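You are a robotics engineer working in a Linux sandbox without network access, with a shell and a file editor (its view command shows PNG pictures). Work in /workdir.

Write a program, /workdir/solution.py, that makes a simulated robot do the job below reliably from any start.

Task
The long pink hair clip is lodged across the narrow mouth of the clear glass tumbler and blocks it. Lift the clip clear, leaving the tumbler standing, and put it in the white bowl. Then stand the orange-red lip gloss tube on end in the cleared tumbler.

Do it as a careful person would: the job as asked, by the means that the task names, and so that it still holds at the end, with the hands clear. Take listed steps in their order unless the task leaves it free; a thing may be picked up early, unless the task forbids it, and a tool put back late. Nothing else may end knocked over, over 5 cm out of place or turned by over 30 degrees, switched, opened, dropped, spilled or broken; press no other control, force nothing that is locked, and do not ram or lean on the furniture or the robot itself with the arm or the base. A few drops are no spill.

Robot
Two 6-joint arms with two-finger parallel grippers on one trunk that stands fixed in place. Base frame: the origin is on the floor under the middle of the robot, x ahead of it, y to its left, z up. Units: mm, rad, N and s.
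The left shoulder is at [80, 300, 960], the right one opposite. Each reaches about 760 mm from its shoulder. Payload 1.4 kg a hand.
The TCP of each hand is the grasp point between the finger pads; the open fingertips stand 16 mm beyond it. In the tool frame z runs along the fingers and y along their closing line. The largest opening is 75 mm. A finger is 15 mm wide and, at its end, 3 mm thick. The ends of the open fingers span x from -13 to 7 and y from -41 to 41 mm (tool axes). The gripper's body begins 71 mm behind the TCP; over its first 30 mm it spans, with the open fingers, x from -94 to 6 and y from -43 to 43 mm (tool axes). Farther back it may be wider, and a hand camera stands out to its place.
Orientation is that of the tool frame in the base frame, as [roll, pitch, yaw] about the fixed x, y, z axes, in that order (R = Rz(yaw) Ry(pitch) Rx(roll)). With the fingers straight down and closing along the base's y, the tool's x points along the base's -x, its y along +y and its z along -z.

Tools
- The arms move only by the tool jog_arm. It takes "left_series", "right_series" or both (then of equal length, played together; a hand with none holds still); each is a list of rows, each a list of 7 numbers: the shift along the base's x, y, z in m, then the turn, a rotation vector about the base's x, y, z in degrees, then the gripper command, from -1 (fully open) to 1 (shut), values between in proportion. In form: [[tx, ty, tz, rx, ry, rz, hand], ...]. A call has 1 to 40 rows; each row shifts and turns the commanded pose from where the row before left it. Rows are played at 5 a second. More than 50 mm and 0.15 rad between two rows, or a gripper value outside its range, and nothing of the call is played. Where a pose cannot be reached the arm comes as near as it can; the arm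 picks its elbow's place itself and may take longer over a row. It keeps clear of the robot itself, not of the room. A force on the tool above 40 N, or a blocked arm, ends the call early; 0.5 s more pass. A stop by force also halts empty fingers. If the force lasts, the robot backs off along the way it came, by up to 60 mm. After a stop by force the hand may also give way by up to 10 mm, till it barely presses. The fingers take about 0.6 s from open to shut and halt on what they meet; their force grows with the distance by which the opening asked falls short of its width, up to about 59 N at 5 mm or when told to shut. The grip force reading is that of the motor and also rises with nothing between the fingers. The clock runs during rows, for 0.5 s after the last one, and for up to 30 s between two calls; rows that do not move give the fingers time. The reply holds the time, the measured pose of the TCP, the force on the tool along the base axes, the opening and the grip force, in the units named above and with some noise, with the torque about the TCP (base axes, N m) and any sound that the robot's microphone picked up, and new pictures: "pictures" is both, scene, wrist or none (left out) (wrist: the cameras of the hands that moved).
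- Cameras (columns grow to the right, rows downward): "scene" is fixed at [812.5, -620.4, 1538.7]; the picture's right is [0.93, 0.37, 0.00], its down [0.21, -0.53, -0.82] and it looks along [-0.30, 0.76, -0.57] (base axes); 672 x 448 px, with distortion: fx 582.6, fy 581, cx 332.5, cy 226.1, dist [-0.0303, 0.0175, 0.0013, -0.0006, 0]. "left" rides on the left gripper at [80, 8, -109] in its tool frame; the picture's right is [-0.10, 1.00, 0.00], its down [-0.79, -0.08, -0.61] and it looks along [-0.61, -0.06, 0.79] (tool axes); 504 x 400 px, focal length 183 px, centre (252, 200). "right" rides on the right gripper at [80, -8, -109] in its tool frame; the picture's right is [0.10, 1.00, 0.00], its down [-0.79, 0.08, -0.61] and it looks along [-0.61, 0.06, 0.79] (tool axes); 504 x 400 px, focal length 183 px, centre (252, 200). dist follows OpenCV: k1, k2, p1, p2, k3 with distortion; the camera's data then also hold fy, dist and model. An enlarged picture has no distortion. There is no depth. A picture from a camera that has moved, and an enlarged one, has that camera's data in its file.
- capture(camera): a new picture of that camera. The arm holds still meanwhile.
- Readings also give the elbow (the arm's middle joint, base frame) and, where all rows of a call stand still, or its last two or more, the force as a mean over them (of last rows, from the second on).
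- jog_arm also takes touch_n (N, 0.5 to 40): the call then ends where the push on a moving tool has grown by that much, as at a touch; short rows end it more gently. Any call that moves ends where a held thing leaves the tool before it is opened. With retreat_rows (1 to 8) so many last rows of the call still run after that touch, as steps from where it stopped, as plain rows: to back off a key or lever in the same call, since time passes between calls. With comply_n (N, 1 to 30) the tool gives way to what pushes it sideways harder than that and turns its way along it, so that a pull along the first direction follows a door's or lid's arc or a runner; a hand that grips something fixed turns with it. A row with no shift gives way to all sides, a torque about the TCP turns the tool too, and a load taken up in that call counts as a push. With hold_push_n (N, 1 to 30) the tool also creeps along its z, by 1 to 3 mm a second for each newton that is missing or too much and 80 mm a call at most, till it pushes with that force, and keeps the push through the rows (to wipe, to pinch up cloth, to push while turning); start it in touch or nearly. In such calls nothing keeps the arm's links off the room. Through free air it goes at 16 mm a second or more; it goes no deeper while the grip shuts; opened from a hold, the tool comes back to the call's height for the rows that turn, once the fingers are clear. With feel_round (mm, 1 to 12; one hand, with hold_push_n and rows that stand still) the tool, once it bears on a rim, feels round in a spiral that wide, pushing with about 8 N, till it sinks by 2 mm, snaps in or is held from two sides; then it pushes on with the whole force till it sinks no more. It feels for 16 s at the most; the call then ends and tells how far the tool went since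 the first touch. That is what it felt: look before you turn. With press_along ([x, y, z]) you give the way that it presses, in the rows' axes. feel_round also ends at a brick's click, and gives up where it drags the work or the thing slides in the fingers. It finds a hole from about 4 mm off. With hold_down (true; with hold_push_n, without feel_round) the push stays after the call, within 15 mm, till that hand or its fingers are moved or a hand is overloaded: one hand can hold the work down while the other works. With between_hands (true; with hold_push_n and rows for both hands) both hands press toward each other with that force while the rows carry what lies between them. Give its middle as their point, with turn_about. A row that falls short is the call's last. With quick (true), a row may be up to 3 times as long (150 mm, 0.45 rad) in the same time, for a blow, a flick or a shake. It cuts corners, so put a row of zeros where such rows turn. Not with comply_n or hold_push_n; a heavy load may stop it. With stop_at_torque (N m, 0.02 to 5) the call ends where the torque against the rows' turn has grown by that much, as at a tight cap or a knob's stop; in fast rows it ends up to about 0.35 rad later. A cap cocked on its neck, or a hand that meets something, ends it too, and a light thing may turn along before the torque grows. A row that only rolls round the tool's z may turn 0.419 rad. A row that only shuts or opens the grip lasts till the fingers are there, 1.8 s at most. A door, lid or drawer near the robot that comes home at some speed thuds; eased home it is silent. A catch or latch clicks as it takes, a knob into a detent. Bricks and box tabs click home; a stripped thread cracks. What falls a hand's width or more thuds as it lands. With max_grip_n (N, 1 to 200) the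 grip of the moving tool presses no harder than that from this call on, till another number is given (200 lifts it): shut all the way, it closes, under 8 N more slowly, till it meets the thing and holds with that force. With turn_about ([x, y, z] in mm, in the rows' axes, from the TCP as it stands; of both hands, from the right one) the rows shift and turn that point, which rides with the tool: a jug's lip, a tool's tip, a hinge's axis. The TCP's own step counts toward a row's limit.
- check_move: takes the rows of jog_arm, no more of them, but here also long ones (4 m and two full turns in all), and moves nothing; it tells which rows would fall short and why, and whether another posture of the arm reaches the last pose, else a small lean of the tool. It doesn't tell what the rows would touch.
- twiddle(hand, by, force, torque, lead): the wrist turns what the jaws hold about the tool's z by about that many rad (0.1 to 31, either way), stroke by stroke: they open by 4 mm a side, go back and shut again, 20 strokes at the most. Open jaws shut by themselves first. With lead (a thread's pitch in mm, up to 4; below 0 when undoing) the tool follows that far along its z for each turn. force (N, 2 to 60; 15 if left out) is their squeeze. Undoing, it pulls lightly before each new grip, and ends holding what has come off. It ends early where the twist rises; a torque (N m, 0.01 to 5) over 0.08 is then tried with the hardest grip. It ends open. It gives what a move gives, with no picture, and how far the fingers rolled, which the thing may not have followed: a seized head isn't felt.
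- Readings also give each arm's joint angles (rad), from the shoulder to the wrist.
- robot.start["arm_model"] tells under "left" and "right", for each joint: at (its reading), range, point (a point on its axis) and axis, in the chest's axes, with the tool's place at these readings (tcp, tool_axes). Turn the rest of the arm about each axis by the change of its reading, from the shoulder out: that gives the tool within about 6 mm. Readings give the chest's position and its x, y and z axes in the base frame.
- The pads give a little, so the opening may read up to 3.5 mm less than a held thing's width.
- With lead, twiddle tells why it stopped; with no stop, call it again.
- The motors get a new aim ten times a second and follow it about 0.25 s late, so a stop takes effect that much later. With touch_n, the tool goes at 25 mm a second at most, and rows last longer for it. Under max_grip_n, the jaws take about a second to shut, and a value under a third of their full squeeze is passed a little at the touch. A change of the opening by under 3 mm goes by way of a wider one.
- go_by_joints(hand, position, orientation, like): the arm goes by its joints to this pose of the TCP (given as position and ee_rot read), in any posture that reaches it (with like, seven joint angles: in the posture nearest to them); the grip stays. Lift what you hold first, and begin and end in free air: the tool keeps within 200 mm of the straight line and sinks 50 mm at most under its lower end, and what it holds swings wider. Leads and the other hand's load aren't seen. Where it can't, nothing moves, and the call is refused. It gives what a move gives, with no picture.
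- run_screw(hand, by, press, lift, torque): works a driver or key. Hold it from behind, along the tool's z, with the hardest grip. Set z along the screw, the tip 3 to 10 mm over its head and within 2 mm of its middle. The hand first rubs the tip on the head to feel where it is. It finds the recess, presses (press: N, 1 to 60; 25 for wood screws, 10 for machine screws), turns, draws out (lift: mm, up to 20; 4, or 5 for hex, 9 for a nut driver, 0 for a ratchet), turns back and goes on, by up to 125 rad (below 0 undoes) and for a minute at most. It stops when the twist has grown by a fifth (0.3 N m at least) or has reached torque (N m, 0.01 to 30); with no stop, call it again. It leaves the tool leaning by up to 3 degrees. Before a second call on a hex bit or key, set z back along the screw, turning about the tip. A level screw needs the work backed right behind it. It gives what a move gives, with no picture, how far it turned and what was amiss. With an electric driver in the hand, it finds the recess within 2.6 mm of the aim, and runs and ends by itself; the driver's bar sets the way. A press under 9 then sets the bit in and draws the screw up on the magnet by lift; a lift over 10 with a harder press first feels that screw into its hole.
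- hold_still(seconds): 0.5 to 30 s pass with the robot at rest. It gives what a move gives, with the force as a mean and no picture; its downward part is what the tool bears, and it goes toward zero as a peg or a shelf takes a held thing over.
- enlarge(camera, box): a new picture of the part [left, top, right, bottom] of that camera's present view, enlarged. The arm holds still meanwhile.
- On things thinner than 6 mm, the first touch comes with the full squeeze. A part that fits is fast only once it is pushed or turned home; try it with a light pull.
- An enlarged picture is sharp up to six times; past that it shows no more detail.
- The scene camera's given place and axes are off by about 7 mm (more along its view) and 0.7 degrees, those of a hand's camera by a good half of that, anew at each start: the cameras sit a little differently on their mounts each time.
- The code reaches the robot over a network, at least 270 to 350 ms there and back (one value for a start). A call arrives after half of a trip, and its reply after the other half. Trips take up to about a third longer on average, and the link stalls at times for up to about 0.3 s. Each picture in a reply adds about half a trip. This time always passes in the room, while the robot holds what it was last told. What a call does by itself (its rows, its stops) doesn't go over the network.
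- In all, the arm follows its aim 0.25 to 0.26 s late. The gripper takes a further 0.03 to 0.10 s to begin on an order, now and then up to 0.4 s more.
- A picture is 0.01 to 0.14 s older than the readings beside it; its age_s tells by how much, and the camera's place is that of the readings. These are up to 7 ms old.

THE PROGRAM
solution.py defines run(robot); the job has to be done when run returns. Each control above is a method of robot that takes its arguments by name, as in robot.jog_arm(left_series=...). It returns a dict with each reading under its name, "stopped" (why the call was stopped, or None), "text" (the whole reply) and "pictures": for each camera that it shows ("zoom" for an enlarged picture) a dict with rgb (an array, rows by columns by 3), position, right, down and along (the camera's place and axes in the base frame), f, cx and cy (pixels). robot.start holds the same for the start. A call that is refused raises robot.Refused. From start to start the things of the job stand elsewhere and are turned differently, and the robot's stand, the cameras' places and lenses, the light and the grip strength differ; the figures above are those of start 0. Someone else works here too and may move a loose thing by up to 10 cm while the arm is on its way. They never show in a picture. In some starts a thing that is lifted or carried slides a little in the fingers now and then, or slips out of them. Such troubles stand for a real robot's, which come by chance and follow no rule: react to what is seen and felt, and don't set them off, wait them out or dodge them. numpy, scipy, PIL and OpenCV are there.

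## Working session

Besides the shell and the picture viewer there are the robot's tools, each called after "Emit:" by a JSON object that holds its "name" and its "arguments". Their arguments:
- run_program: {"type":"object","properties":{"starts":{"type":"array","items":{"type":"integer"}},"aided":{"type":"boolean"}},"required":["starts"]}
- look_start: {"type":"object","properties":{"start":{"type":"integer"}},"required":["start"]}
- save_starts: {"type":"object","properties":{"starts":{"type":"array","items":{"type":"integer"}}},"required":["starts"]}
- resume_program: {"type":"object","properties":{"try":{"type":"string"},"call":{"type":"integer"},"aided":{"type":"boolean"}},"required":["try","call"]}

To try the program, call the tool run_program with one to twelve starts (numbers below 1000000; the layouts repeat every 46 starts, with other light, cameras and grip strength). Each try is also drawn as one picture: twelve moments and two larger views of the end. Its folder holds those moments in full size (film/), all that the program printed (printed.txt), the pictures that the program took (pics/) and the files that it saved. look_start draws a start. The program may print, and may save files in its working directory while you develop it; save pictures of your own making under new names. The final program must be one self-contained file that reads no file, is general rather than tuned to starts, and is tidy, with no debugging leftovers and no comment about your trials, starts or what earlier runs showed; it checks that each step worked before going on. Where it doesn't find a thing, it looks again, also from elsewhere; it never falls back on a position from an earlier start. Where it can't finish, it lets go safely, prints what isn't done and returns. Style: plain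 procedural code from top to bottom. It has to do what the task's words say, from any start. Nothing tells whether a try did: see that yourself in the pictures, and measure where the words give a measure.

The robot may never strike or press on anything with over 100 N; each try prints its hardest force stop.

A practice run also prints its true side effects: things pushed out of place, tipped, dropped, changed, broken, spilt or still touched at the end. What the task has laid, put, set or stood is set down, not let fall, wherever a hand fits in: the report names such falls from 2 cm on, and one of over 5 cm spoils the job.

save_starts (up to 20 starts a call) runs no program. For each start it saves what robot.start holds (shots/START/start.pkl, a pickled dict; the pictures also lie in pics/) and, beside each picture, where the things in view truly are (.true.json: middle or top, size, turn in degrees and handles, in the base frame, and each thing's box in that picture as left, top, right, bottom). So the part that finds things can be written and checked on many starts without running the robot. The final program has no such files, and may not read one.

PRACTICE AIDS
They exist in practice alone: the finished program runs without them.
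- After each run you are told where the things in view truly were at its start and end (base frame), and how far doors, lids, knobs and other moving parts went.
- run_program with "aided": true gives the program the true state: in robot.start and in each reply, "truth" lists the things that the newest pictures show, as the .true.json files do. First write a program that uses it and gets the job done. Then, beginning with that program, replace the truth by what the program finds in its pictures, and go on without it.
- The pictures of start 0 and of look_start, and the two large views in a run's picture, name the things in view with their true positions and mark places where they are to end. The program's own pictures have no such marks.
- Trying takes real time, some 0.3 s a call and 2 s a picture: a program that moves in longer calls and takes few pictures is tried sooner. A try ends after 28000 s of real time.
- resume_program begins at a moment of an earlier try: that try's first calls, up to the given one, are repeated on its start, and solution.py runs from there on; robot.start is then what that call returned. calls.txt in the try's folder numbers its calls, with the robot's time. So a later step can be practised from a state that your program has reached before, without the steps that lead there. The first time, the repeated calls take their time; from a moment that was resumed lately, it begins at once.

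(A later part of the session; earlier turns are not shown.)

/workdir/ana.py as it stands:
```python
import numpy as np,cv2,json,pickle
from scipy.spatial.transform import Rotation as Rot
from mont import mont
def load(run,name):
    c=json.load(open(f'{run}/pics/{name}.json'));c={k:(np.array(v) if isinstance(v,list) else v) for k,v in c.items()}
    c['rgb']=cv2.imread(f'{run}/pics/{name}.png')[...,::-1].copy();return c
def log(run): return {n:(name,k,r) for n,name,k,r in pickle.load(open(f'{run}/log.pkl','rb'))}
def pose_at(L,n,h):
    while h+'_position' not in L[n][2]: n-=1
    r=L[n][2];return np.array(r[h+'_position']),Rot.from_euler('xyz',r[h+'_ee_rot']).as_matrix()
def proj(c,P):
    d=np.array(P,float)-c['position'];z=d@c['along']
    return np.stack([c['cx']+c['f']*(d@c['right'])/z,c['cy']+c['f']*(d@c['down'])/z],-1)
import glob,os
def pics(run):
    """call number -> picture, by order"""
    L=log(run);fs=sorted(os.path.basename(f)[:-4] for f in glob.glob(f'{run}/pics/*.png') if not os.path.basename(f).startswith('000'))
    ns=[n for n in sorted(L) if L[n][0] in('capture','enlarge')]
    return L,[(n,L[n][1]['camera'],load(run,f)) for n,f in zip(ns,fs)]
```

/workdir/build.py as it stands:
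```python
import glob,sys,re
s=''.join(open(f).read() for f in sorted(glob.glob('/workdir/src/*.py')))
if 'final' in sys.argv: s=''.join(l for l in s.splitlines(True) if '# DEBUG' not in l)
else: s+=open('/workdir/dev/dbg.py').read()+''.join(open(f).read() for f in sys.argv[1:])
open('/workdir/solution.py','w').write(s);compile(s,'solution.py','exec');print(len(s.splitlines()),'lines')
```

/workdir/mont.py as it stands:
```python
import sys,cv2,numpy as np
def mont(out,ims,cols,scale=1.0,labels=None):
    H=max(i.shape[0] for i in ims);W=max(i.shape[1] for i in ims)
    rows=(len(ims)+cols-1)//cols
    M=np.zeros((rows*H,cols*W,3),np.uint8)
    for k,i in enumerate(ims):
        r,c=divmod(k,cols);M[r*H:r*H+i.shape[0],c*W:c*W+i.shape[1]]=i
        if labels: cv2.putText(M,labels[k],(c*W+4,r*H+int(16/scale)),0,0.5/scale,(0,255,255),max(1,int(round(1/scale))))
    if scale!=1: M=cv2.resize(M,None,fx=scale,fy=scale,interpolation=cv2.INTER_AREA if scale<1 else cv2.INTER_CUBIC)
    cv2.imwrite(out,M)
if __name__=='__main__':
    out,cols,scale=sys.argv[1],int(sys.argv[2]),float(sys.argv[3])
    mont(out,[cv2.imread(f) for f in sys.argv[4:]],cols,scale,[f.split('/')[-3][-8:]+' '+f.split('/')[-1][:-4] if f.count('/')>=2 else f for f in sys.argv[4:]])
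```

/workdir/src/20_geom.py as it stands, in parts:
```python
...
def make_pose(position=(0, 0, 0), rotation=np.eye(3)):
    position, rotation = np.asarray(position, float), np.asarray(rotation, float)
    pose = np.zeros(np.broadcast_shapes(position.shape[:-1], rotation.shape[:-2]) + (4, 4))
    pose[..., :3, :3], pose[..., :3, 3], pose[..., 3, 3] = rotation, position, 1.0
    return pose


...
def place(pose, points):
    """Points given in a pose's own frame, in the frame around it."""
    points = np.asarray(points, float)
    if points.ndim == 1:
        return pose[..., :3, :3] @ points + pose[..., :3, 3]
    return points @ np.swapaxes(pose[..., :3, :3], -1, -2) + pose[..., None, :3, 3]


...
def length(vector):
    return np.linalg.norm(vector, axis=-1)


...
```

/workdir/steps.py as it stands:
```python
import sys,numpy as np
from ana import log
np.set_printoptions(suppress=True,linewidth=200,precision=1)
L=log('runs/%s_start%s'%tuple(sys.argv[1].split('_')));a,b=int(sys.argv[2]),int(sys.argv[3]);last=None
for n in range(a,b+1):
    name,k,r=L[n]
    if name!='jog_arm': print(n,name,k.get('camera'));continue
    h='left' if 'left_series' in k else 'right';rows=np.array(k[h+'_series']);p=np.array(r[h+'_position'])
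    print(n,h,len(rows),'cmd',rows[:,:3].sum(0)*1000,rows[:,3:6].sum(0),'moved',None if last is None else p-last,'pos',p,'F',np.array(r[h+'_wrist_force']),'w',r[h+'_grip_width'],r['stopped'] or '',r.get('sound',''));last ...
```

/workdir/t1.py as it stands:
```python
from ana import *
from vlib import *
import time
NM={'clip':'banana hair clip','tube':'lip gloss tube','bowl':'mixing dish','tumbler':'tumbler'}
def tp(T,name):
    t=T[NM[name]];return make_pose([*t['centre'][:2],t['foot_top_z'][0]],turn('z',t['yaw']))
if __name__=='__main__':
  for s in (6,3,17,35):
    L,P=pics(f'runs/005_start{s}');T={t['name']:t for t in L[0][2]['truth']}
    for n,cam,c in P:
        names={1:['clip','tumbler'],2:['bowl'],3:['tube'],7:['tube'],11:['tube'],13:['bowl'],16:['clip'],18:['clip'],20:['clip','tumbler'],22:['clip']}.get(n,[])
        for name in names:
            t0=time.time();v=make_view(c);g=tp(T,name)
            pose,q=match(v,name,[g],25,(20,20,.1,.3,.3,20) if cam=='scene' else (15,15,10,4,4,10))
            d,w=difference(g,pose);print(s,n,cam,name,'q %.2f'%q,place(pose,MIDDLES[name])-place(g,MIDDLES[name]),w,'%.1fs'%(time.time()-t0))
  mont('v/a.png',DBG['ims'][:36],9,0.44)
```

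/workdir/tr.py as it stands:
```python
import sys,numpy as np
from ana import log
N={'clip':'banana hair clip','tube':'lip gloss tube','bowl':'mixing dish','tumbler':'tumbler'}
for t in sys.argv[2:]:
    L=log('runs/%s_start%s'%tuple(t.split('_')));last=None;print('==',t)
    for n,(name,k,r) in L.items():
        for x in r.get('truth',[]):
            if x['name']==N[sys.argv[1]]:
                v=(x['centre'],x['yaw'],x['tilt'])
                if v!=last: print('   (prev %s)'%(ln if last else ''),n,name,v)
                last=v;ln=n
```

View /workdir/v/a.png

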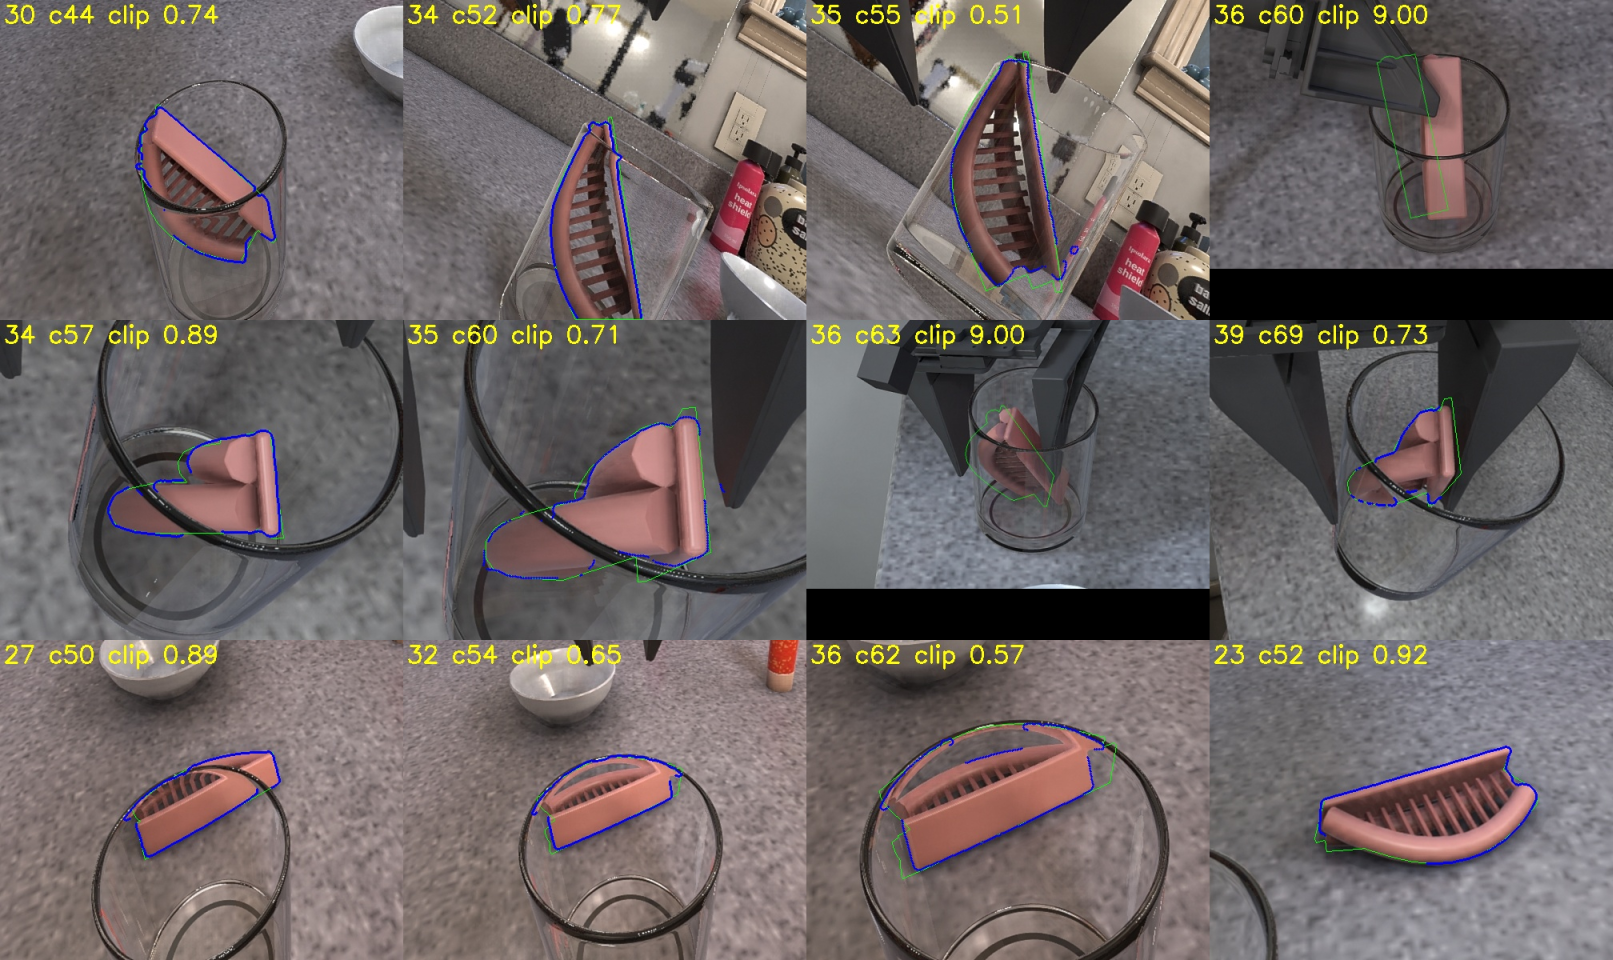

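```bash
cd /workdir && python3 steps.py 011_27 102 108 | cut -c1-150; python3 tr.py tube 011_27 | head -6; python3 - <<'EOF'
# true displacement of the held thing in the tool frame, per call
from ana import log
import numpy as np, solution as S, glob
np.set_printoptions(suppress=True,linewidth=200,precision=0)
def P(r,h): return S.make_pose(r[h+'_position'],S.Rotation.from_euler('xyz',r[h+'_ee_rot']).as_matrix())
for run in sorted(glob.glob('runs/009*')+glob.glob('runs/01[012]*')):
    L=log(run);prev=None;out=[];last=None
    for n,(name,k,r) in L.items():
        if name=='jog_arm':
            h='left' if 'left_series' in k else 'right';last=r;shut=k[h+'_series'][0][6]>.9
            if not shut: prev=None
            elif prev is None: t0=r['time_s'];z0=r[h+'_position'][2]
        if last is None or not shut: continue
        T=P(last,h)
        for x in r.get('truth',[]):
            if x['name'] in('banana hair clip','lip gloss tube'):
                loc=S.place(np.linalg.inv(T),x['centre'])
                if prev is None and S.length(loc)<90 and x['name'][0]==('b' if last[h+'_grip_width']<23.5 or last[h+'_grip_width']>30 else 'l'): prev=(x['name'],loc,0,0)
                elif prev and prev[0]==x['name']:
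                    now=(round(last['time_s']-t0),round(T[2,3]-z0))
                    if S.length(loc-prev[1])>7 and S.length(prev[1])<100: out.append((n,x['name'][-4:],T[:3,:3]@(loc-prev[1]),'t,z',prev[2:],now,last[h+'_grip_width']))
                    prev=(x['name'],loc,*now)
    for o in out: print(run[5:],*o)
EOF
```

```text
102 enlarge scene
103 right 1 cmd [0. 0. 0.] [0. 0. 0.] moved None pos [741.6 -65.7 934.3] F [-3.  -1.   0.5] w 25.5  
104 right 6 cmd [ 0.  0. 35.] [0. 0. 0.] moved [-1.8 -0.3 10.1] pos [739.8 -66.  944.4] F [-8.9 -2.9 -3.1] w 24.7  
105 right 5 cmd [ 1.8  0.3 24.8] [ 0.8 -2.1 -0.1] moved [ 1.8 -0.3 17.3] pos [741.6 -66.3 961.7] F [-1.7  0.1 -2.3] w 24.8  
106 right 2 cmd [-0.4  0.4  7.6] [ 0.4 -1.  -0.1] moved [ 1.2  1.7 16.6] pos [742.8 -64.6 978.3] F [13.1  4.9 -1. ] w 21.3  
107 right 2 cmd [0. 0. 0.] [0. 0. 0.] moved [ 0.   0.2 -1.7] pos [742.8 -64.4 976.6] F [-0.7  0.  -0.3] w 0.2 stopped in row 1 (right hand): the held 
108 right 1 cmd [0. 0. 0.] [0. 0. 0.] moved [-0.2  0.  -0.1] pos [742.6 -64.4 976.5] F [-2.4 -0.9 -0.9] w 19.9  
== 011_27
   (prev ) 0 start ([740.0, -70.0, 850.0], -180.0, 0)
   (prev 102) 103 jog_arm ([740.0, -71.0, 850.0], 180.0, 0)
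   (prev 103) 104 jog_arm ([734.0, -74.0, 852.0], 179.0, 1)
   (prev 104) 105 jog_arm ([737.0, -73.0, 859.0], 178.0, 2)
   (prev 105) 106 jog_arm ([734.0, -75.0, 850.0], -179.0, 2)
009_start1 67 tube [ 1. -3.  8.] t,z (4, 34) (12, 147) 26.5
009_start3 27 clip [-16.   7. -34.] t,z (3, 31) (9, 11) 20.7
009_start3 28 clip [ 4. -1. 13.] t,z (9, 11) (9, 11) 20.7
009_start3 29 clip [ 3. -1. 11.] t,z (9, 11) (9, 11) 20.7
009_start3 32 clip [11. -3. 21.] t,z (12, 11) (14, -9) 20.7
009_start3 33 clip [ -4.  -0. -20.] t,z (14, -9) (15, -3) 20.7
009_start3 70 tube [ -1. -10.   6.] t,z (5, 38) (12, 135) 26.4
009_start4 32 clip [ 5.  6. -8.] t,z (5, 35) (12, 27) 19.4
009_start4 68 tube [  2.  -0. -14.] t,z (0, 0) (2, 18) 26.0
009_start4 72 tube [ 1. -5.  7.] t,z (5, 36) (14, 162) 25.9
009_start5 70 tube [ 3. -7. -3.] t,z (6, 29) (11, 150) 25.4
009_start6 70 tube [-2. -5.  5.] t,z (5, 34) (14, 138) 25.4
009_start7 28 clip [-4.  7. -4.] t,z (3, 33) (9, 8) 21.0
009_start8 31 clip [-3.  4. -9.] t,z (5, 33) (11, 27) 20.8
009_start8 66 tube [-2. -7.  8.] t,z (6, 36) (14, 138) 25.2
010_start13 28 clip [-2. -6. -7.] t,z (3, 32) (12, 14) 39.0
010_start13 32 clip [-15. -11. -68.] t,z (14, 14) (17, 3) 21.3
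010_start15 32 clip [-8. -4.  3.] t,z (5, 38) (11, 9) 20.5
010_start24 36 clip [ 1. 31. -3.] t,z (4, 38) (11, -12) 22.1
010_start27 31 clip [ -7.   4. -22.] t,z (4, 32) (11, -14) 20.8
011_start13 30 clip [-9. -5. -7.] t,z (4, 33) (11, 28) 20.9
011_start13 32 clip [ 9. -8.  5.] t,z (11, 28) (17, 62) 20.9
011_start13 36 clip [-5.  6.  9.] t,z (19, 62) (24, 16) 20.9
011_start13 37 clip [  0.   0. -14.] t,z (24, 16) (24, 16) 20.9
011_start13 41 clip [ 1. -0.  7.] t,z (29, 17) (29, 17) 20.9
011_start13 44 clip [  0. -10.  -2.] t,z (31, 21) (35, 24) 20.9
011_start16 34 clip [ 0. 18. -6.] t,z (5, 33) (11, 33) 36.2
011_start16 54 clip [-7. -3. -3.] t,z (36, 35) (39, 44) 36.2
011_start16 219 tube [-7. -1. -5.] t,z (5, 33) (12, 154) 26.5
011_start16 220 tube [ 1. -0.  7.] t,z (12, 154) (12, 154) 26.5
011_start27 104 tube [-1. -2. -8.] t,z (0, 0) (2, 10) 24.7
011_start27 105 tube [ -0.   1. -10.] t,z (2, 10) (4, 27) 24.8
011_start29 33 clip [ 3. 20. -3.] t,z (3, 34) (9, 16) 22.4
011_start29 139 tube [ -6.  -5. -11.] t,z (14, 33) (18, 24) 25.4
011_start29 140 tube [ 5.  4. 13.] t,z (18, 24) (19, 13) 25.3
011_start29 174 tube [-1. -8. -3.] t,z (5, 34) (10, 156) 25.4
012_start57 76 tube [ 10.  -7. -88.] t,z (3, 29) (6, 89) 0.1
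012_start57 114 tube [ 1. -4.  6.] t,z (6, 31) (14, 160) 25.6
012_start60 33 clip [  0.  15. -24.] t,z (7, 36) (13, 23) 21.0
012_start60 37 clip [-36.  13. -49.] t,z (15, 23) (20, 36) 20.9
012_start60 38 clip [25. -4. 33.] t,z (20, 36) (22, -3) 20.9
012_start60 40 clip [28. -4. 45.] t,z (22, -3) (25, 35) 20.8
012_start60 41 clip [-15.   3. -29.] t,z (25, 35) (26, 26) 20.8
012_start63 33 clip [ -3.   1. -13.] t,z (14, 50) (14, 50) 20.8
012_start63 85 tube [ 4. -2. -7.] t,z (0, 0) (2, 15) 26.6
012_start63 90 tube [ -8.  -3. -13.] t,z (6, 43) (14, 153) 25.2
012_start64 34 clip [ -4.   3. -13.] t,z (7, 37) (14, 22) 20.9
012_start64 35 clip [ 5. -1. 20.] t,z (14, 22) (14, 22) 20.9
012_start64 38 clip [-6. -4. -1.] t,z (16, 29) (20, 2) 20.9
012_start66 34 clip [-1.  2. 18.] t,z (7, 38) (14, 10) 21.0
012_start66 35 clip [ -5.  -0. -18.] t,z (14, 10) (14, 10) 21.0
012_start66 38 clip [ -6.   1. -10.] t,z (16, 2) (19, 16) 21.0
012_start66 39 clip [ 6.  3. 11.] t,z (19, 16) (21, 0) 21.0
012_start67 76 tube [ 0. -6.  7.] t,z (6, 42) (15, 158) 25.9
012_start68 32 clip [ 3.  7. -3.] t,z (7, 37) (12, 9) 21.4
012_start69 27 clip [ -3.   2. -13.] t,z (0, 0) (2, 35) 20.9
012_start69 70 tube [  1.  -3. -16.] t,z (0, 0) (2, 16) 25.9
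012_start69 74 tube [-3. -8.  9.] t,z (5, 31) (12, 178) 25.9
012_start74 35 clip [-6. -3. -7.] t,z (7, 33) (12, 33) 20.7
```

```bash
cd /workdir && python3 tr.py tumbler 013_19 | head -22; grep -E "PLAN|closed|DROPPED|fit.*(tube|tumbler)|before closing|released" runs/013_start19/debug.txt | sed -E 's/ +/ /g; s/\[ /[/g' | cut -c1-150 | tail -22 | grep -v "poor fit";  grep -E "PLAN|closed|DROPPED|before closing" runs/013_start22/debug.txt | sed -E 's/ +/ /g; s/\[ /[/g' | cut -c1-150 | sed -n '5,9p'; cat t6.py
```

```text
== 013_19
   (prev ) 0 start ([571.0, 181.0, 866.0], 96.0, 0)
   (prev 101) 102 jog_arm ([571.0, 180.0, 866.0], 96.0, 0)
   (prev 102) 103 jog_arm ([570.0, 180.0, 866.0], 96.0, 0)
   (prev 130) 131 jog_arm ([573.0, 177.0, 867.0], 101.0, 2)
   (prev 131) 132 jog_arm ([558.0, 178.0, 937.0], 90.0, 7)
   (prev 132) 133 jog_arm ([584.0, 196.0, 866.0], 61.0, 0)
[71 102s] fit 30 right tube 0.94 at [743. -65. 849.] lean 0.0 err [3.1 4.9 -0.8] true tilt 0 foot 820.0
[76 108s] before closing 31 at [743. -65. 849.] lean 0.0 err [3.1 4.9 -0.8] true tilt 0 foot 820.0 off goal [-0.8 -1.3 -6.7] [-0.3 0.9 -0. ]
[77 110s] closed 26.20 31.30
[83 120s] fit 35 scene tumbler 0.89 at [571. 179. 866.] lean 0.0 err [-0.3 -2. 0. ] true tilt 0 foot 820.0
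[107 152s] released 41 at [564. 177. 870.] lean 17.6 err [-0.2 3.7 6.1] true tilt 22 foot 830.0
[111 158s] fit 42 right tube 0.92 at [569. 184. 865.] lean 22.0 err [0.3 7.9 1.4] true tilt 28 foot 829.0
[113 160s] fit 43 right tumbler 0.79 at [569. 184. 868.] lean 0.0 err [-0.9 4.3 1.7] true tilt 0 foot 820.0
[115 163s] fit 44 right tube 0.91 at [568. 182. 864.] lean 24.7 err [-0.5 5.7 -0.1] true tilt 28 foot 829.0
[115 163s] PLAN tube left tumbler 0.24 open 54 [1. -1. 98.] tilt 62 side -25 bend 92 | tilt 60 side 0 bend 90 [569. 184. 834.] [0. 0.]
[118 172s] fit 45 left tumbler 0.75 at [568. 182. 865.] lean 0.0 err [-2.1 2.3 -0.6] true tilt 0 foot 820.0
[120 174s] fit 46 left tube 0.94 at [567. 180. 862.] lean 28.7 err [-1.8 3.5 -1.8] true tilt 28 foot 829.0
[120 174s] PLAN tube left tumbler 0.00 open 53 [2. -1. 98.] tilt 53 side -28 bend 83 | tilt 55 side -0 bend 89 [568. 182. 831.] [0. 0.]
[122 178s] fit 47 left tube 0.90 at [569. 177. 863.] lean 28.8 err [-0.1 1.1 -1.1] true tilt 28 foot 829.0
[125 181s] fit 48 left tube 0.90 at [568. 173. 862.] lean 28.8 err [-0.6 -3.1 -2.4] true tilt 28 foot 829.0
[130 187s] before closing 49 at [568. 173. 862.] lean 28.8 err [-0.6 -3.1 -2.4] true tilt 28 foot 829.0 off goal [-2.1 -0.6 -5.7] [-0.1 0.8 -0.1]
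[131 194s] closed 32.30 28.70
[138 208s] fit 53 left tumbler 0.34 at [576. 197. 869.] lean 0.0 err [-7.9 0.9 3.4] true tilt 0 foot 820.0
[140 212s] fit 54 left tumbler 0.86 at [578. 197. 867.] lean 0.0 err [-6.1 0.8 0.6] true tilt 0 foot 820.0
[144 218s] fit 58 left tumbler 0.80 at [581. 198. 863.] lean 0.0 err [-2.9 1.7 -2.9] true tilt 0 foot 820.0
[165 241s] released 64 at [585. 198. 857.] lean 1.1 err [0.8 -0. -5.2] true tilt 0 foot 832.0
[169 247s] fit 65 left tube 0.93 at [580. 200. 860.] lean 1.8 err [-3.8 2. -2.5] true tilt 0 foot 832.0
[171 249s] fit 66 left tumbler 0.78 at [581. 197. 865.] lean 0.0 err [-3.4 0.8 -1.4] true tilt 0 foot 820.0
[35 64s] DROPPED B2
[50 90s] PLAN clip left bowl 10.66 open 40 [0. -22. 2.] tilt 38 side -6 bend 69 | tilt 63 side 50 bend 110 [512. 40. 877.] [50. -40.]
[54 99s] PLAN clip left bowl 11.30 open 40 [0. -22. 2.] tilt 37 side -6 bend 68 | tilt 63 side 50 bend 110 [511. 40. 877.] [50. -40.]
[65 117s] before closing 39 at [549. 257. 890.] lean 82.3 err [-29. 12.5 11.5] true tilt 87 foot 832.0 dyaw -175 off goal [0.3 -0.6 -2.3] [-0.2 0.2 -0
[66 120s] closed 21.60 21.40
from t1 import *
from kin import truth
import sys
t0=time.time();G={'clip':clip_grips(),'tube':tube_grips()};print([len(g['pose']) for g in G.values()],time.time()-t0)
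def mk(i):
    T=truth(i)
    job={'grips':G,'things':{n:tp(T,n) for n in NM if NM[n] in T},'offsets':{h:np.zeros(6) for h in SIDES},'held':dict.fromkeys(SIDES),'reading':{}}
    job['things'].setdefault('tube',make_pose((690,-70,820)))
    for h in SIDES: job['reading'].update({h+'_position':[300,400*SIDES[h]*3,1030],h+'_ee_rot':[np.pi,0,np.pi],h+'_grip_width':46})
    return job
def desc(h,P):
    j=joints_for(h,P);return 'tilt %3.0f side %3.0f bend %3.0f'%(np.degrees(np.arccos(-P[2,2])),np.degrees(np.arcsin(P[2,1])),j[2])
if __name__=='__main__':
  for i in map(int,sys.argv[2:]) if sys.argv[2:] else range(40):
    job=mk(i);name=sys.argv[1]
    if name=='tube': del job['things']['clip']
    t0=time.time();st=job['things'][name];p=plan_transfer(job,name,st,*final_poses(job,name))
    if np.isfinite(p['cost']):
        g=p['pose'];print(i,p['hand'],'%.1f w%.0f'%(p['cost'],p['opening']),g[:3,3].round(),'skew %.0f'%np.degrees(np.arcsin(g[1,1])),desc(p['hand'],st@g),'|',desc(p['hand'],p['target']@p['hold']),np.degrees(np.arcsin(p['target'][2,:2])).round(),'h%.0f'%(place(p.get('target',st),MIDDLES[name])[2]-820),'%.0fs'%(time.time()-t0))
    else: print(i,'none','h%.0f'%(place(p.get('target',st),MIDDLES[name])[2]-820),'%.0fs'%(time.time()-t0))
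```

```bash
cd /workdir && python3 build.py && wc -l src/*.py && cat src/10_head.py src/20_geom.py src/40_arm.py
```

```text
1647 lines
   22 src/10_head.py
  104 src/20_geom.py
  275 src/30_vision.py
   68 src/35_search.py
  254 src/40_arm.py
  145 src/50_look.py
  201 src/55_find.py
  209 src/60_plan.py
  301 src/70_act.py
 1579 total
"""Lift the hair clip off the tumbler, lay it in the bowl, stand the lip gloss in the tumbler.

Poses are 4 x 4 matrices in the base frame, in mm. The pose of a thing has its origin in the
middle of its underside; z points up through it, and y runs along the clip.
"""
import itertools

import cv2
import numpy as np
from scipy.spatial import KDTree
from scipy.spatial.transform import Rotation

COUNTER = 820.0
WORK_AREA = ((440.0, 920.0), (-330.0, 560.0))
UP = np.array([0.0, 0.0, 1.0])

TUMBLER_RADIUS, TUMBLER_HEIGHT, TUMBLER_FLOOR = 38.3, 92.0, 12.0
BOWL_RADIUS, BOWL_HEIGHT, BOWL_FLOOR = 51.5, 46.0, 5.0
TUBE_RADIUS, TUBE_LENGTH, TUBE_FOOT = 14.0, 118.0, 22.0
GOALS = {"clip": "bowl", "tube": "tumbler"}


# ---------------------------------------------------------------- geometry

def make_pose(position=(0, 0, 0), rotation=np.eye(3)):
    position, rotation = np.asarray(position, float), np.asarray(rotation, float)
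    pose = np.zeros(np.broadcast_shapes(position.shape[:-1], rotation.shape[:-2]) + (4, 4))
    pose[..., :3, :3], pose[..., :3, 3], pose[..., 3, 3] = rotation, position, 1.0
    return pose


def turn(axes, degrees):
    """Rotation matrix or matrices from Euler angles."""
    return Rotation.from_euler(axes, degrees, degrees=True).as_matrix()


def twist(degrees):
    """Rotation matrix or matrices from a rotation vector."""
    return Rotation.from_rotvec(degrees, degrees=True).as_matrix()


def place(pose, points):
    """Points given in a pose's own frame, in the frame around it."""
    points = np.asarray(points, float)
    if points.ndim == 1:
        return pose[..., :3, :3] @ points + pose[..., :3, 3]
    return points @ np.swapaxes(pose[..., :3, :3], -1, -2) + pose[..., None, :3, 3]


def shifted(pose, shift):
    return make_pose(pose[..., :3, 3] + shift, pose[..., :3, :3])


def nudged(pose, change, pivot=(0, 0, 0)):
    """The pose shifted by change[:3] and turned by change[3:6] about one of its own points."""
    rotation = twist(change[3:6]) @ pose[:3, :3]
    return make_pose(place(pose, pivot) + change[:3] - rotation @ pivot, rotation)


def difference(start, end):
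    """Shift (mm) and rotation vector (degrees) that lead from one pose to the other."""
    spin = Rotation.from_matrix(end[:3, :3] @ start[:3, :3].T).as_rotvec(degrees=True)
    return end[:3, 3] - start[:3, 3], spin


def length(vector):
    return np.linalg.norm(vector, axis=-1)


def lean(pose):
    """Angle between a pose's z and the vertical, in degrees."""
    return np.degrees(np.arccos(np.clip(pose[..., 2, 2], -1, 1)))


def grid(*values):
    """All combinations of the values, one to a row."""
    return np.stack(np.meshgrid(*values, indexing="ij"), -1).reshape(-1, len(values)).astype(float)


def circle(radius, height, count=32):
    angle = np.arange(count) * 2 * np.pi / count
    return np.column_stack([radius * np.cos(angle), radius * np.sin(angle), np.full(count, height)])


def arch(side, rise, opened, count=13):
    """Middle line of one of the clip's two combs, from the hinge to the free end."""
    t = np.linspace(0, 1, count)
    line = np.column_stack([np.full(count, side), -88 * t, rise * np.sin(np.pi * t)])
    return line @ turn("x", -opened).T + (0, 43.6, 6)


def comb(line, radius=4.8):
    """Points round a comb's back and down its teeth to the plate."""
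    along = np.gradient(line, axis=0)
    normal = np.cross(along / length(along)[:, None], (1, 0, 0))
    rings = [line + c[0] * np.array([1, 0, 0]) + c[1] * normal for c in circle(radius, 0, 10)]
    return np.vstack(rings + [[(line[0, 0], -38, 2), (line[0, 0], 38, 2)]])


def finger(levels, across=(0, 1), through=(0, 1)):
    """Points of the finger on the tool's +y side, its pad at y = 0, at these values of z."""
    stations = (-62, -50, -37, -20, -10, 0, 10, 15.5)
    thickness = np.interp(levels, stations, (24, 22, 17.7, 10.6, 7.5, 5, 3, 2.2))
    edge = np.interp(levels, stations, (-93, -62, -48, -35, -26, -17.5, -8.5, -3.5))
    return np.array([(7 + a * (e - 7), b * t, z) for z, t, e in zip(levels, thickness, edge)
                     for a in across for b in through])


def finger_pair(points, opening):
    """Both fingers' points in the tool frame, for one opening or for many."""
    points = points + np.multiply.outer(opening, [[0, 0.5, 0]])
    return np.concatenate([points, points * (1, -1, 1)], -2)


# What the cameras see of each thing, as convex parts, and the middle of that.
OUTLINES = {
    "clip": [grid((-10.9, 10.9), np.linspace(-45.7, 45.7, 19), (0.3, 2.3)),
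             comb(arch(-4.6, 7.9, 0.0)), comb(arch(4.6, 18.8, 10.5))],
    "tube": [np.vstack([circle(r, z) for r, z in ((12.9, TUBE_FOOT), (13.65, 110), (13.5, 113),
                                                  (12, 115.5), (8.5, 117.2), (5, TUBE_LENGTH))])],
    "bowl": [circle(BOWL_RADIUS, BOWL_HEIGHT - 0.5, 64)],
    "tumbler": [circle(TUMBLER_RADIUS, TUMBLER_HEIGHT - 1, 64)],
}
MIDDLES = {"clip": (0, 0, 14), "tube": (0, 0, 70), "bowl": (0, 0, 45.5), "tumbler": (0, 0, 91)}


# ---------------------------------------------------------------- the arms

SIDES = {"left": 1.0, "right": -1.0}
OTHER = {"left": "right", "right": "left"}
SHOULDER_AHEAD, UPPER_ARM, FOREARM, WRIST = 20.0, 264.0, 252.3, 74.0
WRIST_IN_TOOL = (-44.0, 0.0, -166.4)
FINGERS_DOWN = np.diag([-1.0, 1.0, -1.0])
WIDEST = 75.0


def arm_base(hand):
    return np.array([60.0, 300.0 * SIDES[hand], 960.0])


def bearing(hand, point):
    """Direction of a point from the arm's base, in degrees."""
    x, y = np.asarray(point)[:2] - arm_base(hand)[:2]
    return np.degrees(np.arctan2(y, x))


def pointing(heading, tilt):
    """Tool rotation with the fingers leaning from straight down by tilt, toward the heading."""
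    return turn("ZY", np.stack(np.broadcast_arrays(heading, -np.asarray(tilt)), -1)) @ FINGERS_DOWN


def joints_for(hand, pose):
    """Swing, upper arm's rise, elbow's bend, wrist's pitch, wrist's yaw and roll, in degrees."""
    x, y, height = np.moveaxis(place(pose, WRIST_IN_TOOL) - arm_base(hand), -1, 0)
    swing = np.arctan2(y, x)
    out = np.stack([np.cos(swing), np.sin(swing), 0 * swing], -1)
    tool_x, tool_z = pose[..., :3, 0], pose[..., :3, 2]
    pitch = np.arctan2(tool_z[..., 2], (tool_z * out).sum(-1))
    yaw = np.arcsin(np.clip((tool_z * np.cross(UP, out)).sum(-1), -1, 1))
    under = out * np.sin(pitch)[..., None] - UP * np.cos(pitch)[..., None]
    roll = np.arctan2((np.cross(under, tool_x) * tool_z).sum(-1), (under * tool_x).sum(-1))
    ahead = np.hypot(x, y) - SHOULDER_AHEAD - WRIST * np.cos(pitch)
    above = height - WRIST * np.sin(pitch)
    cosine = (ahead ** 2 + above ** 2 - UPPER_ARM ** 2 - FOREARM ** 2) / (2 * UPPER_ARM * FOREARM)
    bend = np.arccos(np.clip(cosine, -1, 1))
    rise = (np.arctan2(above, ahead)
            + np.arctan2(FOREARM * np.sin(bend), UPPER_ARM + FOREARM * np.cos(bend)))
    return np.degrees(np.stack([swing, rise, bend, rise - bend - pitch, yaw, roll], -1))


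def pose_for(hand, joints):
    swing, rise, bend, wrist, yaw, roll = np.moveaxis(joints, -1, 0)
    slopes = np.radians([rise, rise - bend, rise - bend - wrist])
    ahead = SHOULDER_AHEAD + np.tensordot((UPPER_ARM, FOREARM, WRIST), np.cos(slopes), 1)
    above = np.tensordot((UPPER_ARM, FOREARM, WRIST), np.sin(slopes), 1)
    centre = np.stack([ahead * np.cos(np.radians(swing)), ahead * np.sin(np.radians(swing)), above], -1)
    rotation = pointing(swing, 90 + rise - bend - wrist) @ turn("XZ", np.stack([-yaw, roll], -1))
    return make_pose(arm_base(hand) + centre - rotation @ WRIST_IN_TOOL, rotation)


def short_of_stretch(joints, bend):
    """Joints for nearly the same pose, drawn in as far as it takes to keep this bend in the elbow."""
    return joints + max(bend - joints[2], 0) * np.array([0, 0.5, 1, -0.5, 0, 0])


def shortfall(value, wanted, least):
    """A cost: 0 from wanted upward, 1 at least, and infinite below that."""
    return np.where(value < least, np.inf, np.clip((wanted - value) / (wanted - least), 0, 1) ** 2)


def strain(hand, poses):
    """A cost that grows as the poses bring the arm's joints near their ends."""
    _, rise, bend, wrist, yaw, roll = np.moveaxis(joints_for(hand, poses), -1, 0)
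    return (2 * shortfall(bend, 34, 12) + shortfall(-bend, -135, -150) + shortfall(-rise, -115, -135)
            + shortfall(-abs(wrist - 13.8), -72, -84) + shortfall(-abs(yaw), -68, -82)
            + shortfall(-abs(roll), -100, -114))


def with_offsets(hand, poses, offsets):
    """The poses that the tool takes if the joints stand off by these degrees."""
    joints = joints_for(hand, poses)
    return pose_for(hand, joints + offsets) @ np.linalg.inv(pose_for(hand, joints)) @ poses


# ---------------------------------------------------------------- clearance

SLIDE = 18.0
FINGER_POINTS = np.vstack([finger((15.5, 11, 6, 1, -4, -10, -16), (0, 0.33, 0.67, 1)),
                           finger((-23, -31, -40, -50, -62), (0, 0.3, 1))])
# Balls (x, y, z, radius in the tool frame) round the gripper's body, its motors and its camera.
BODY_BALLS = np.vstack([grid((-6, -32, -58, -84), (-32, 0, 32), [-76], [15]),
                        grid([-44], [0], (-105, -135, -165), [33]), [(-105, 0, -166, 45)],
                        grid((5, 25, 45, 65), [0], [-120], [11]), grid([86], (-7, 7), [-117], [17])])
SOLIDS = {
    "clip": np.vstack([OUTLINES["clip"][0][::2], OUTLINES["clip"][1][::3], OUTLINES["clip"][2][::2]]),
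    "tube": np.vstack([circle(TUBE_RADIUS, z, 8) for z in np.linspace(0, TUBE_LENGTH, 12)]),
}
# Middle line of each vessel's wall as (radius, height), and half of its thickness.
WALLS = {
    "tumbler": (np.array([(0, TUMBLER_FLOOR - 1.7), (33.5, TUMBLER_FLOOR - 1.7),
                          (TUMBLER_RADIUS, TUMBLER_HEIGHT - 1.7)]), 1.7),
    "bowl": (np.array([(0, 3), (27, 3), (40, 16), (47.5, 31), (50, BOWL_HEIGHT - 2)]), 2.0),
    "tube": (np.array([(0, 8), (0, TUBE_LENGTH - 12)]), TUBE_RADIUS),
}


def distance_to(name, pose, points):
    """Distance of points from the surface of a thing."""
    local = (points - pose[:3, 3]) @ pose[:3, :3]
    if name == "clip":
        return length(np.maximum(abs(local - (0, 0, 18)) - (6, 41, 13), 0)) - 5
    line, half = WALLS[name]
    radius, height = np.hypot(local[..., 0], local[..., 1]), local[..., 2]
    nearest = np.inf
    for (r, z), (dr, dz) in zip(line, np.diff(line, axis=0)):
        t = np.clip(((radius - r) * dr + (height - z) * dz) / (dr * dr + dz * dz), 0, 1)
        nearest = np.minimum(nearest, (radius - r - t * dr) ** 2 + (height - z - t * dz) ** 2)
    return np.sqrt(nearest) - half


def gap(job, points, without=(), radii=0.0):
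    """Least distance of each set of points from the counter and the things on it."""
    nearest = points[..., 2] - COUNTER + (np.inf if "counter" in without else 0)
    for name, pose in job["things"].items():
        if name not in without:
            nearest = np.minimum(nearest, distance_to(name, pose, points))
    return (nearest - radii).min(-1)


def through_a_wall(job, points):
    """Whether each set of points reaches, below a vessel's rim, to both sides of its wall."""
    through = False
    for name in GOALS.values():
        (radii, heights), local = WALLS[name][0][1:].T, points - job["things"][name][:3, 3]
        below = local[..., 2] < heights[-1]
        inside = length(local[..., :2]) < np.interp(local[..., 2], heights, radii)
        through = through | (below & inside).any(-1) & (below & ~inside).any(-1)
    return through


def body_gap(job, poses):
    """Least distance of the hand behind its fingers from the counter and the things on it."""
    return gap(job, place(poses, BODY_BALLS[:, :3]), radii=BODY_BALLS[:, 3])


def posture_cost(job, hand, poses):
    """A cost for poses that strain the arm, crowd the hand's body or swing it out to the wall."""
    cost = strain(hand, poses)
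    fine = np.isfinite(cost)
    outmost = (place(poses[fine], BODY_BALLS[:, :3])[..., 1] * SIDES[hand] + BODY_BALLS[:, 3]).max(-1)
    cost[fine] += (3 * shortfall(body_gap(job, poses[fine]), 22, 6)
                   + 4 * shortfall(-outmost, -470, -590))
    return cost


def free_room(job, hand, poses):
    """Least distance from everything else of the hand and of what it holds, should that slide down."""
    points = finger_pair(FINGER_POINTS, job["reading"][hand + "_grip_width"])
    other_hand = place(tool_pose(job, OTHER[hand]), (-20, 0, -100))
    room = (length(place(poses, BODY_BALLS[:, :3]) - other_hand) - BODY_BALLS[:, 3]).min(-1) - 150
    room = np.minimum(room, np.minimum(body_gap(job, poses), gap(job, place(poses, points))))
    if job["held"][hand]:
        name, in_hand = job["held"][hand]
        for slide in (0, SLIDE):
            room = np.minimum(room, gap(job, place(poses @ in_hand, SOLIDS[name]) - UP * slide))
    return room


# ---------------------------------------------------------------- moving

def read_pose(job, hand):
    reading = job["reading"]
    rotation = Rotation.from_euler("xyz", reading[hand + "_ee_rot"]).as_matrix()
    return make_pose(reading[hand + "_position"], rotation)


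def tool_pose(job, hand):
    """The tool's pose: the reading, corrected by what the hand's camera has shown."""
    return with_offsets(hand, read_pose(job, hand), job["offsets"][hand])


def jog(job, hand, steps, **options):
    """Play steps of (mm, degrees) with the hand's present grip. False if the robot stopped them."""
    grip = float(np.clip(1 - 2 * job["opening"][hand] / WIDEST, -1, 1))
    rows = [[*(step[:3] / 1000).tolist(), *step[3:].tolist(), grip] for step in np.array(steps, float)]
    for first in range(0, len(rows), 40):
        job["reading"] = job["robot"].jog_arm(**{hand + "_series": rows[first:first + 40]}, **options)
        if job["reading"]["stopped"]:
            print(f"The {hand} arm was stopped: {job['reading']['stopped']}")
            return False
    return True


def set_opening(job, hand, opening, **options):
    job["opening"][hand] = opening
    return jog(job, hand, [np.zeros(6)], **options)


def eased(start, end, pace):
    """Fractions of the way between two poses, slow at both ends, in steps of about pace mm."""
    shift, spin = difference(start, end)
    count = int(np.ceil(max(length(shift), 4 * length(spin), 0.1) / pace))
    return (1 - np.cos(np.pi * np.arange(1, count + 1) / count)) / 2


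def glide(job, hand, goal, pace=12.0):
    """Go straight to a pose."""
    start, goal = tool_pose(job, hand), pose_for(hand, short_of_stretch(joints_for(hand, goal), 12))
    shares = np.diff(eased(start, goal, pace), prepend=0)
    return jog(job, hand, np.outer(shares, np.concatenate(difference(start, goal))))


def settle(job, hand, goal, within=1.5, tries=3):
    """Take out what the soft joints have left of the way."""
    for _ in range(tries):
        shift, spin = difference(tool_pose(job, hand), goal)
        if length(shift) < within and length(spin) < within:
            break
        if not glide(job, hand, goal, 6.0):
            return False
    return True


def route(hand, stations):
    """Poses along a way that leads through these sets of joint angles."""
    legs = [pose_for(hand, stations[0])[None]]
    for start, end in itertools.pairwise(stations):
        if abs(end - start).max() > 0.01:
            count = int(np.ceil(abs((end - start) * (1, 1, 0.6, 0.5, 0.45, 0.4)).max() / 2.2)) + 1
            shares = (1 - np.cos(np.pi * np.arange(1, count + 1) / count)) / 2
            legs.append(pose_for(hand, start + np.outer(shares, end - start)))
    return np.concatenate(legs)


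def travel(job, hand, goal):
    """Go to a pose, raising the arm on the way by as much as it takes to pass over everything."""
    start, end = joints_for(hand, tool_pose(job, hand)), short_of_stretch(joints_for(hand, goal), 20)
    ends = free_room(job, hand, pose_for(hand, np.array([start, end])))

    def raised(joints, degrees):
        return joints + (0, degrees, 0, np.clip(94 - joints[3], 0, degrees), 0, 0)

    best = (np.inf, None)
    for first, second in sorted(itertools.product((0, 4, 8, 13, 19), repeat=2), key=sum):
        if first + second >= best[0]:
            break
        poses = route(hand, [start, raised(start, first), raised(end, second), end])
        gone = [length(poses[:, :3, 3] - poses[index, :3, 3]) for index in (0, -1)]
        wanted = np.minimum(28, np.minimum(ends[0] + 0.2 * gone[0], ends[1] + 0.2 * gone[1]) - 2)
        cost = first + second + 4 * max(0, (wanted - free_room(job, hand, poses)).max())
        if cost < best[0]:
            best = (cost, poses)
    steps = []
    for before, after in itertools.pairwise(with_offsets(hand, best[1], -job["offsets"][hand])):
        step = np.concatenate(difference(before, after))
        pieces = int(max(length(step[:3]) / 42, length(step[3:]) / 8)) + 1
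        steps += [step / pieces] * pieces
    return jog(job, hand, steps)
```

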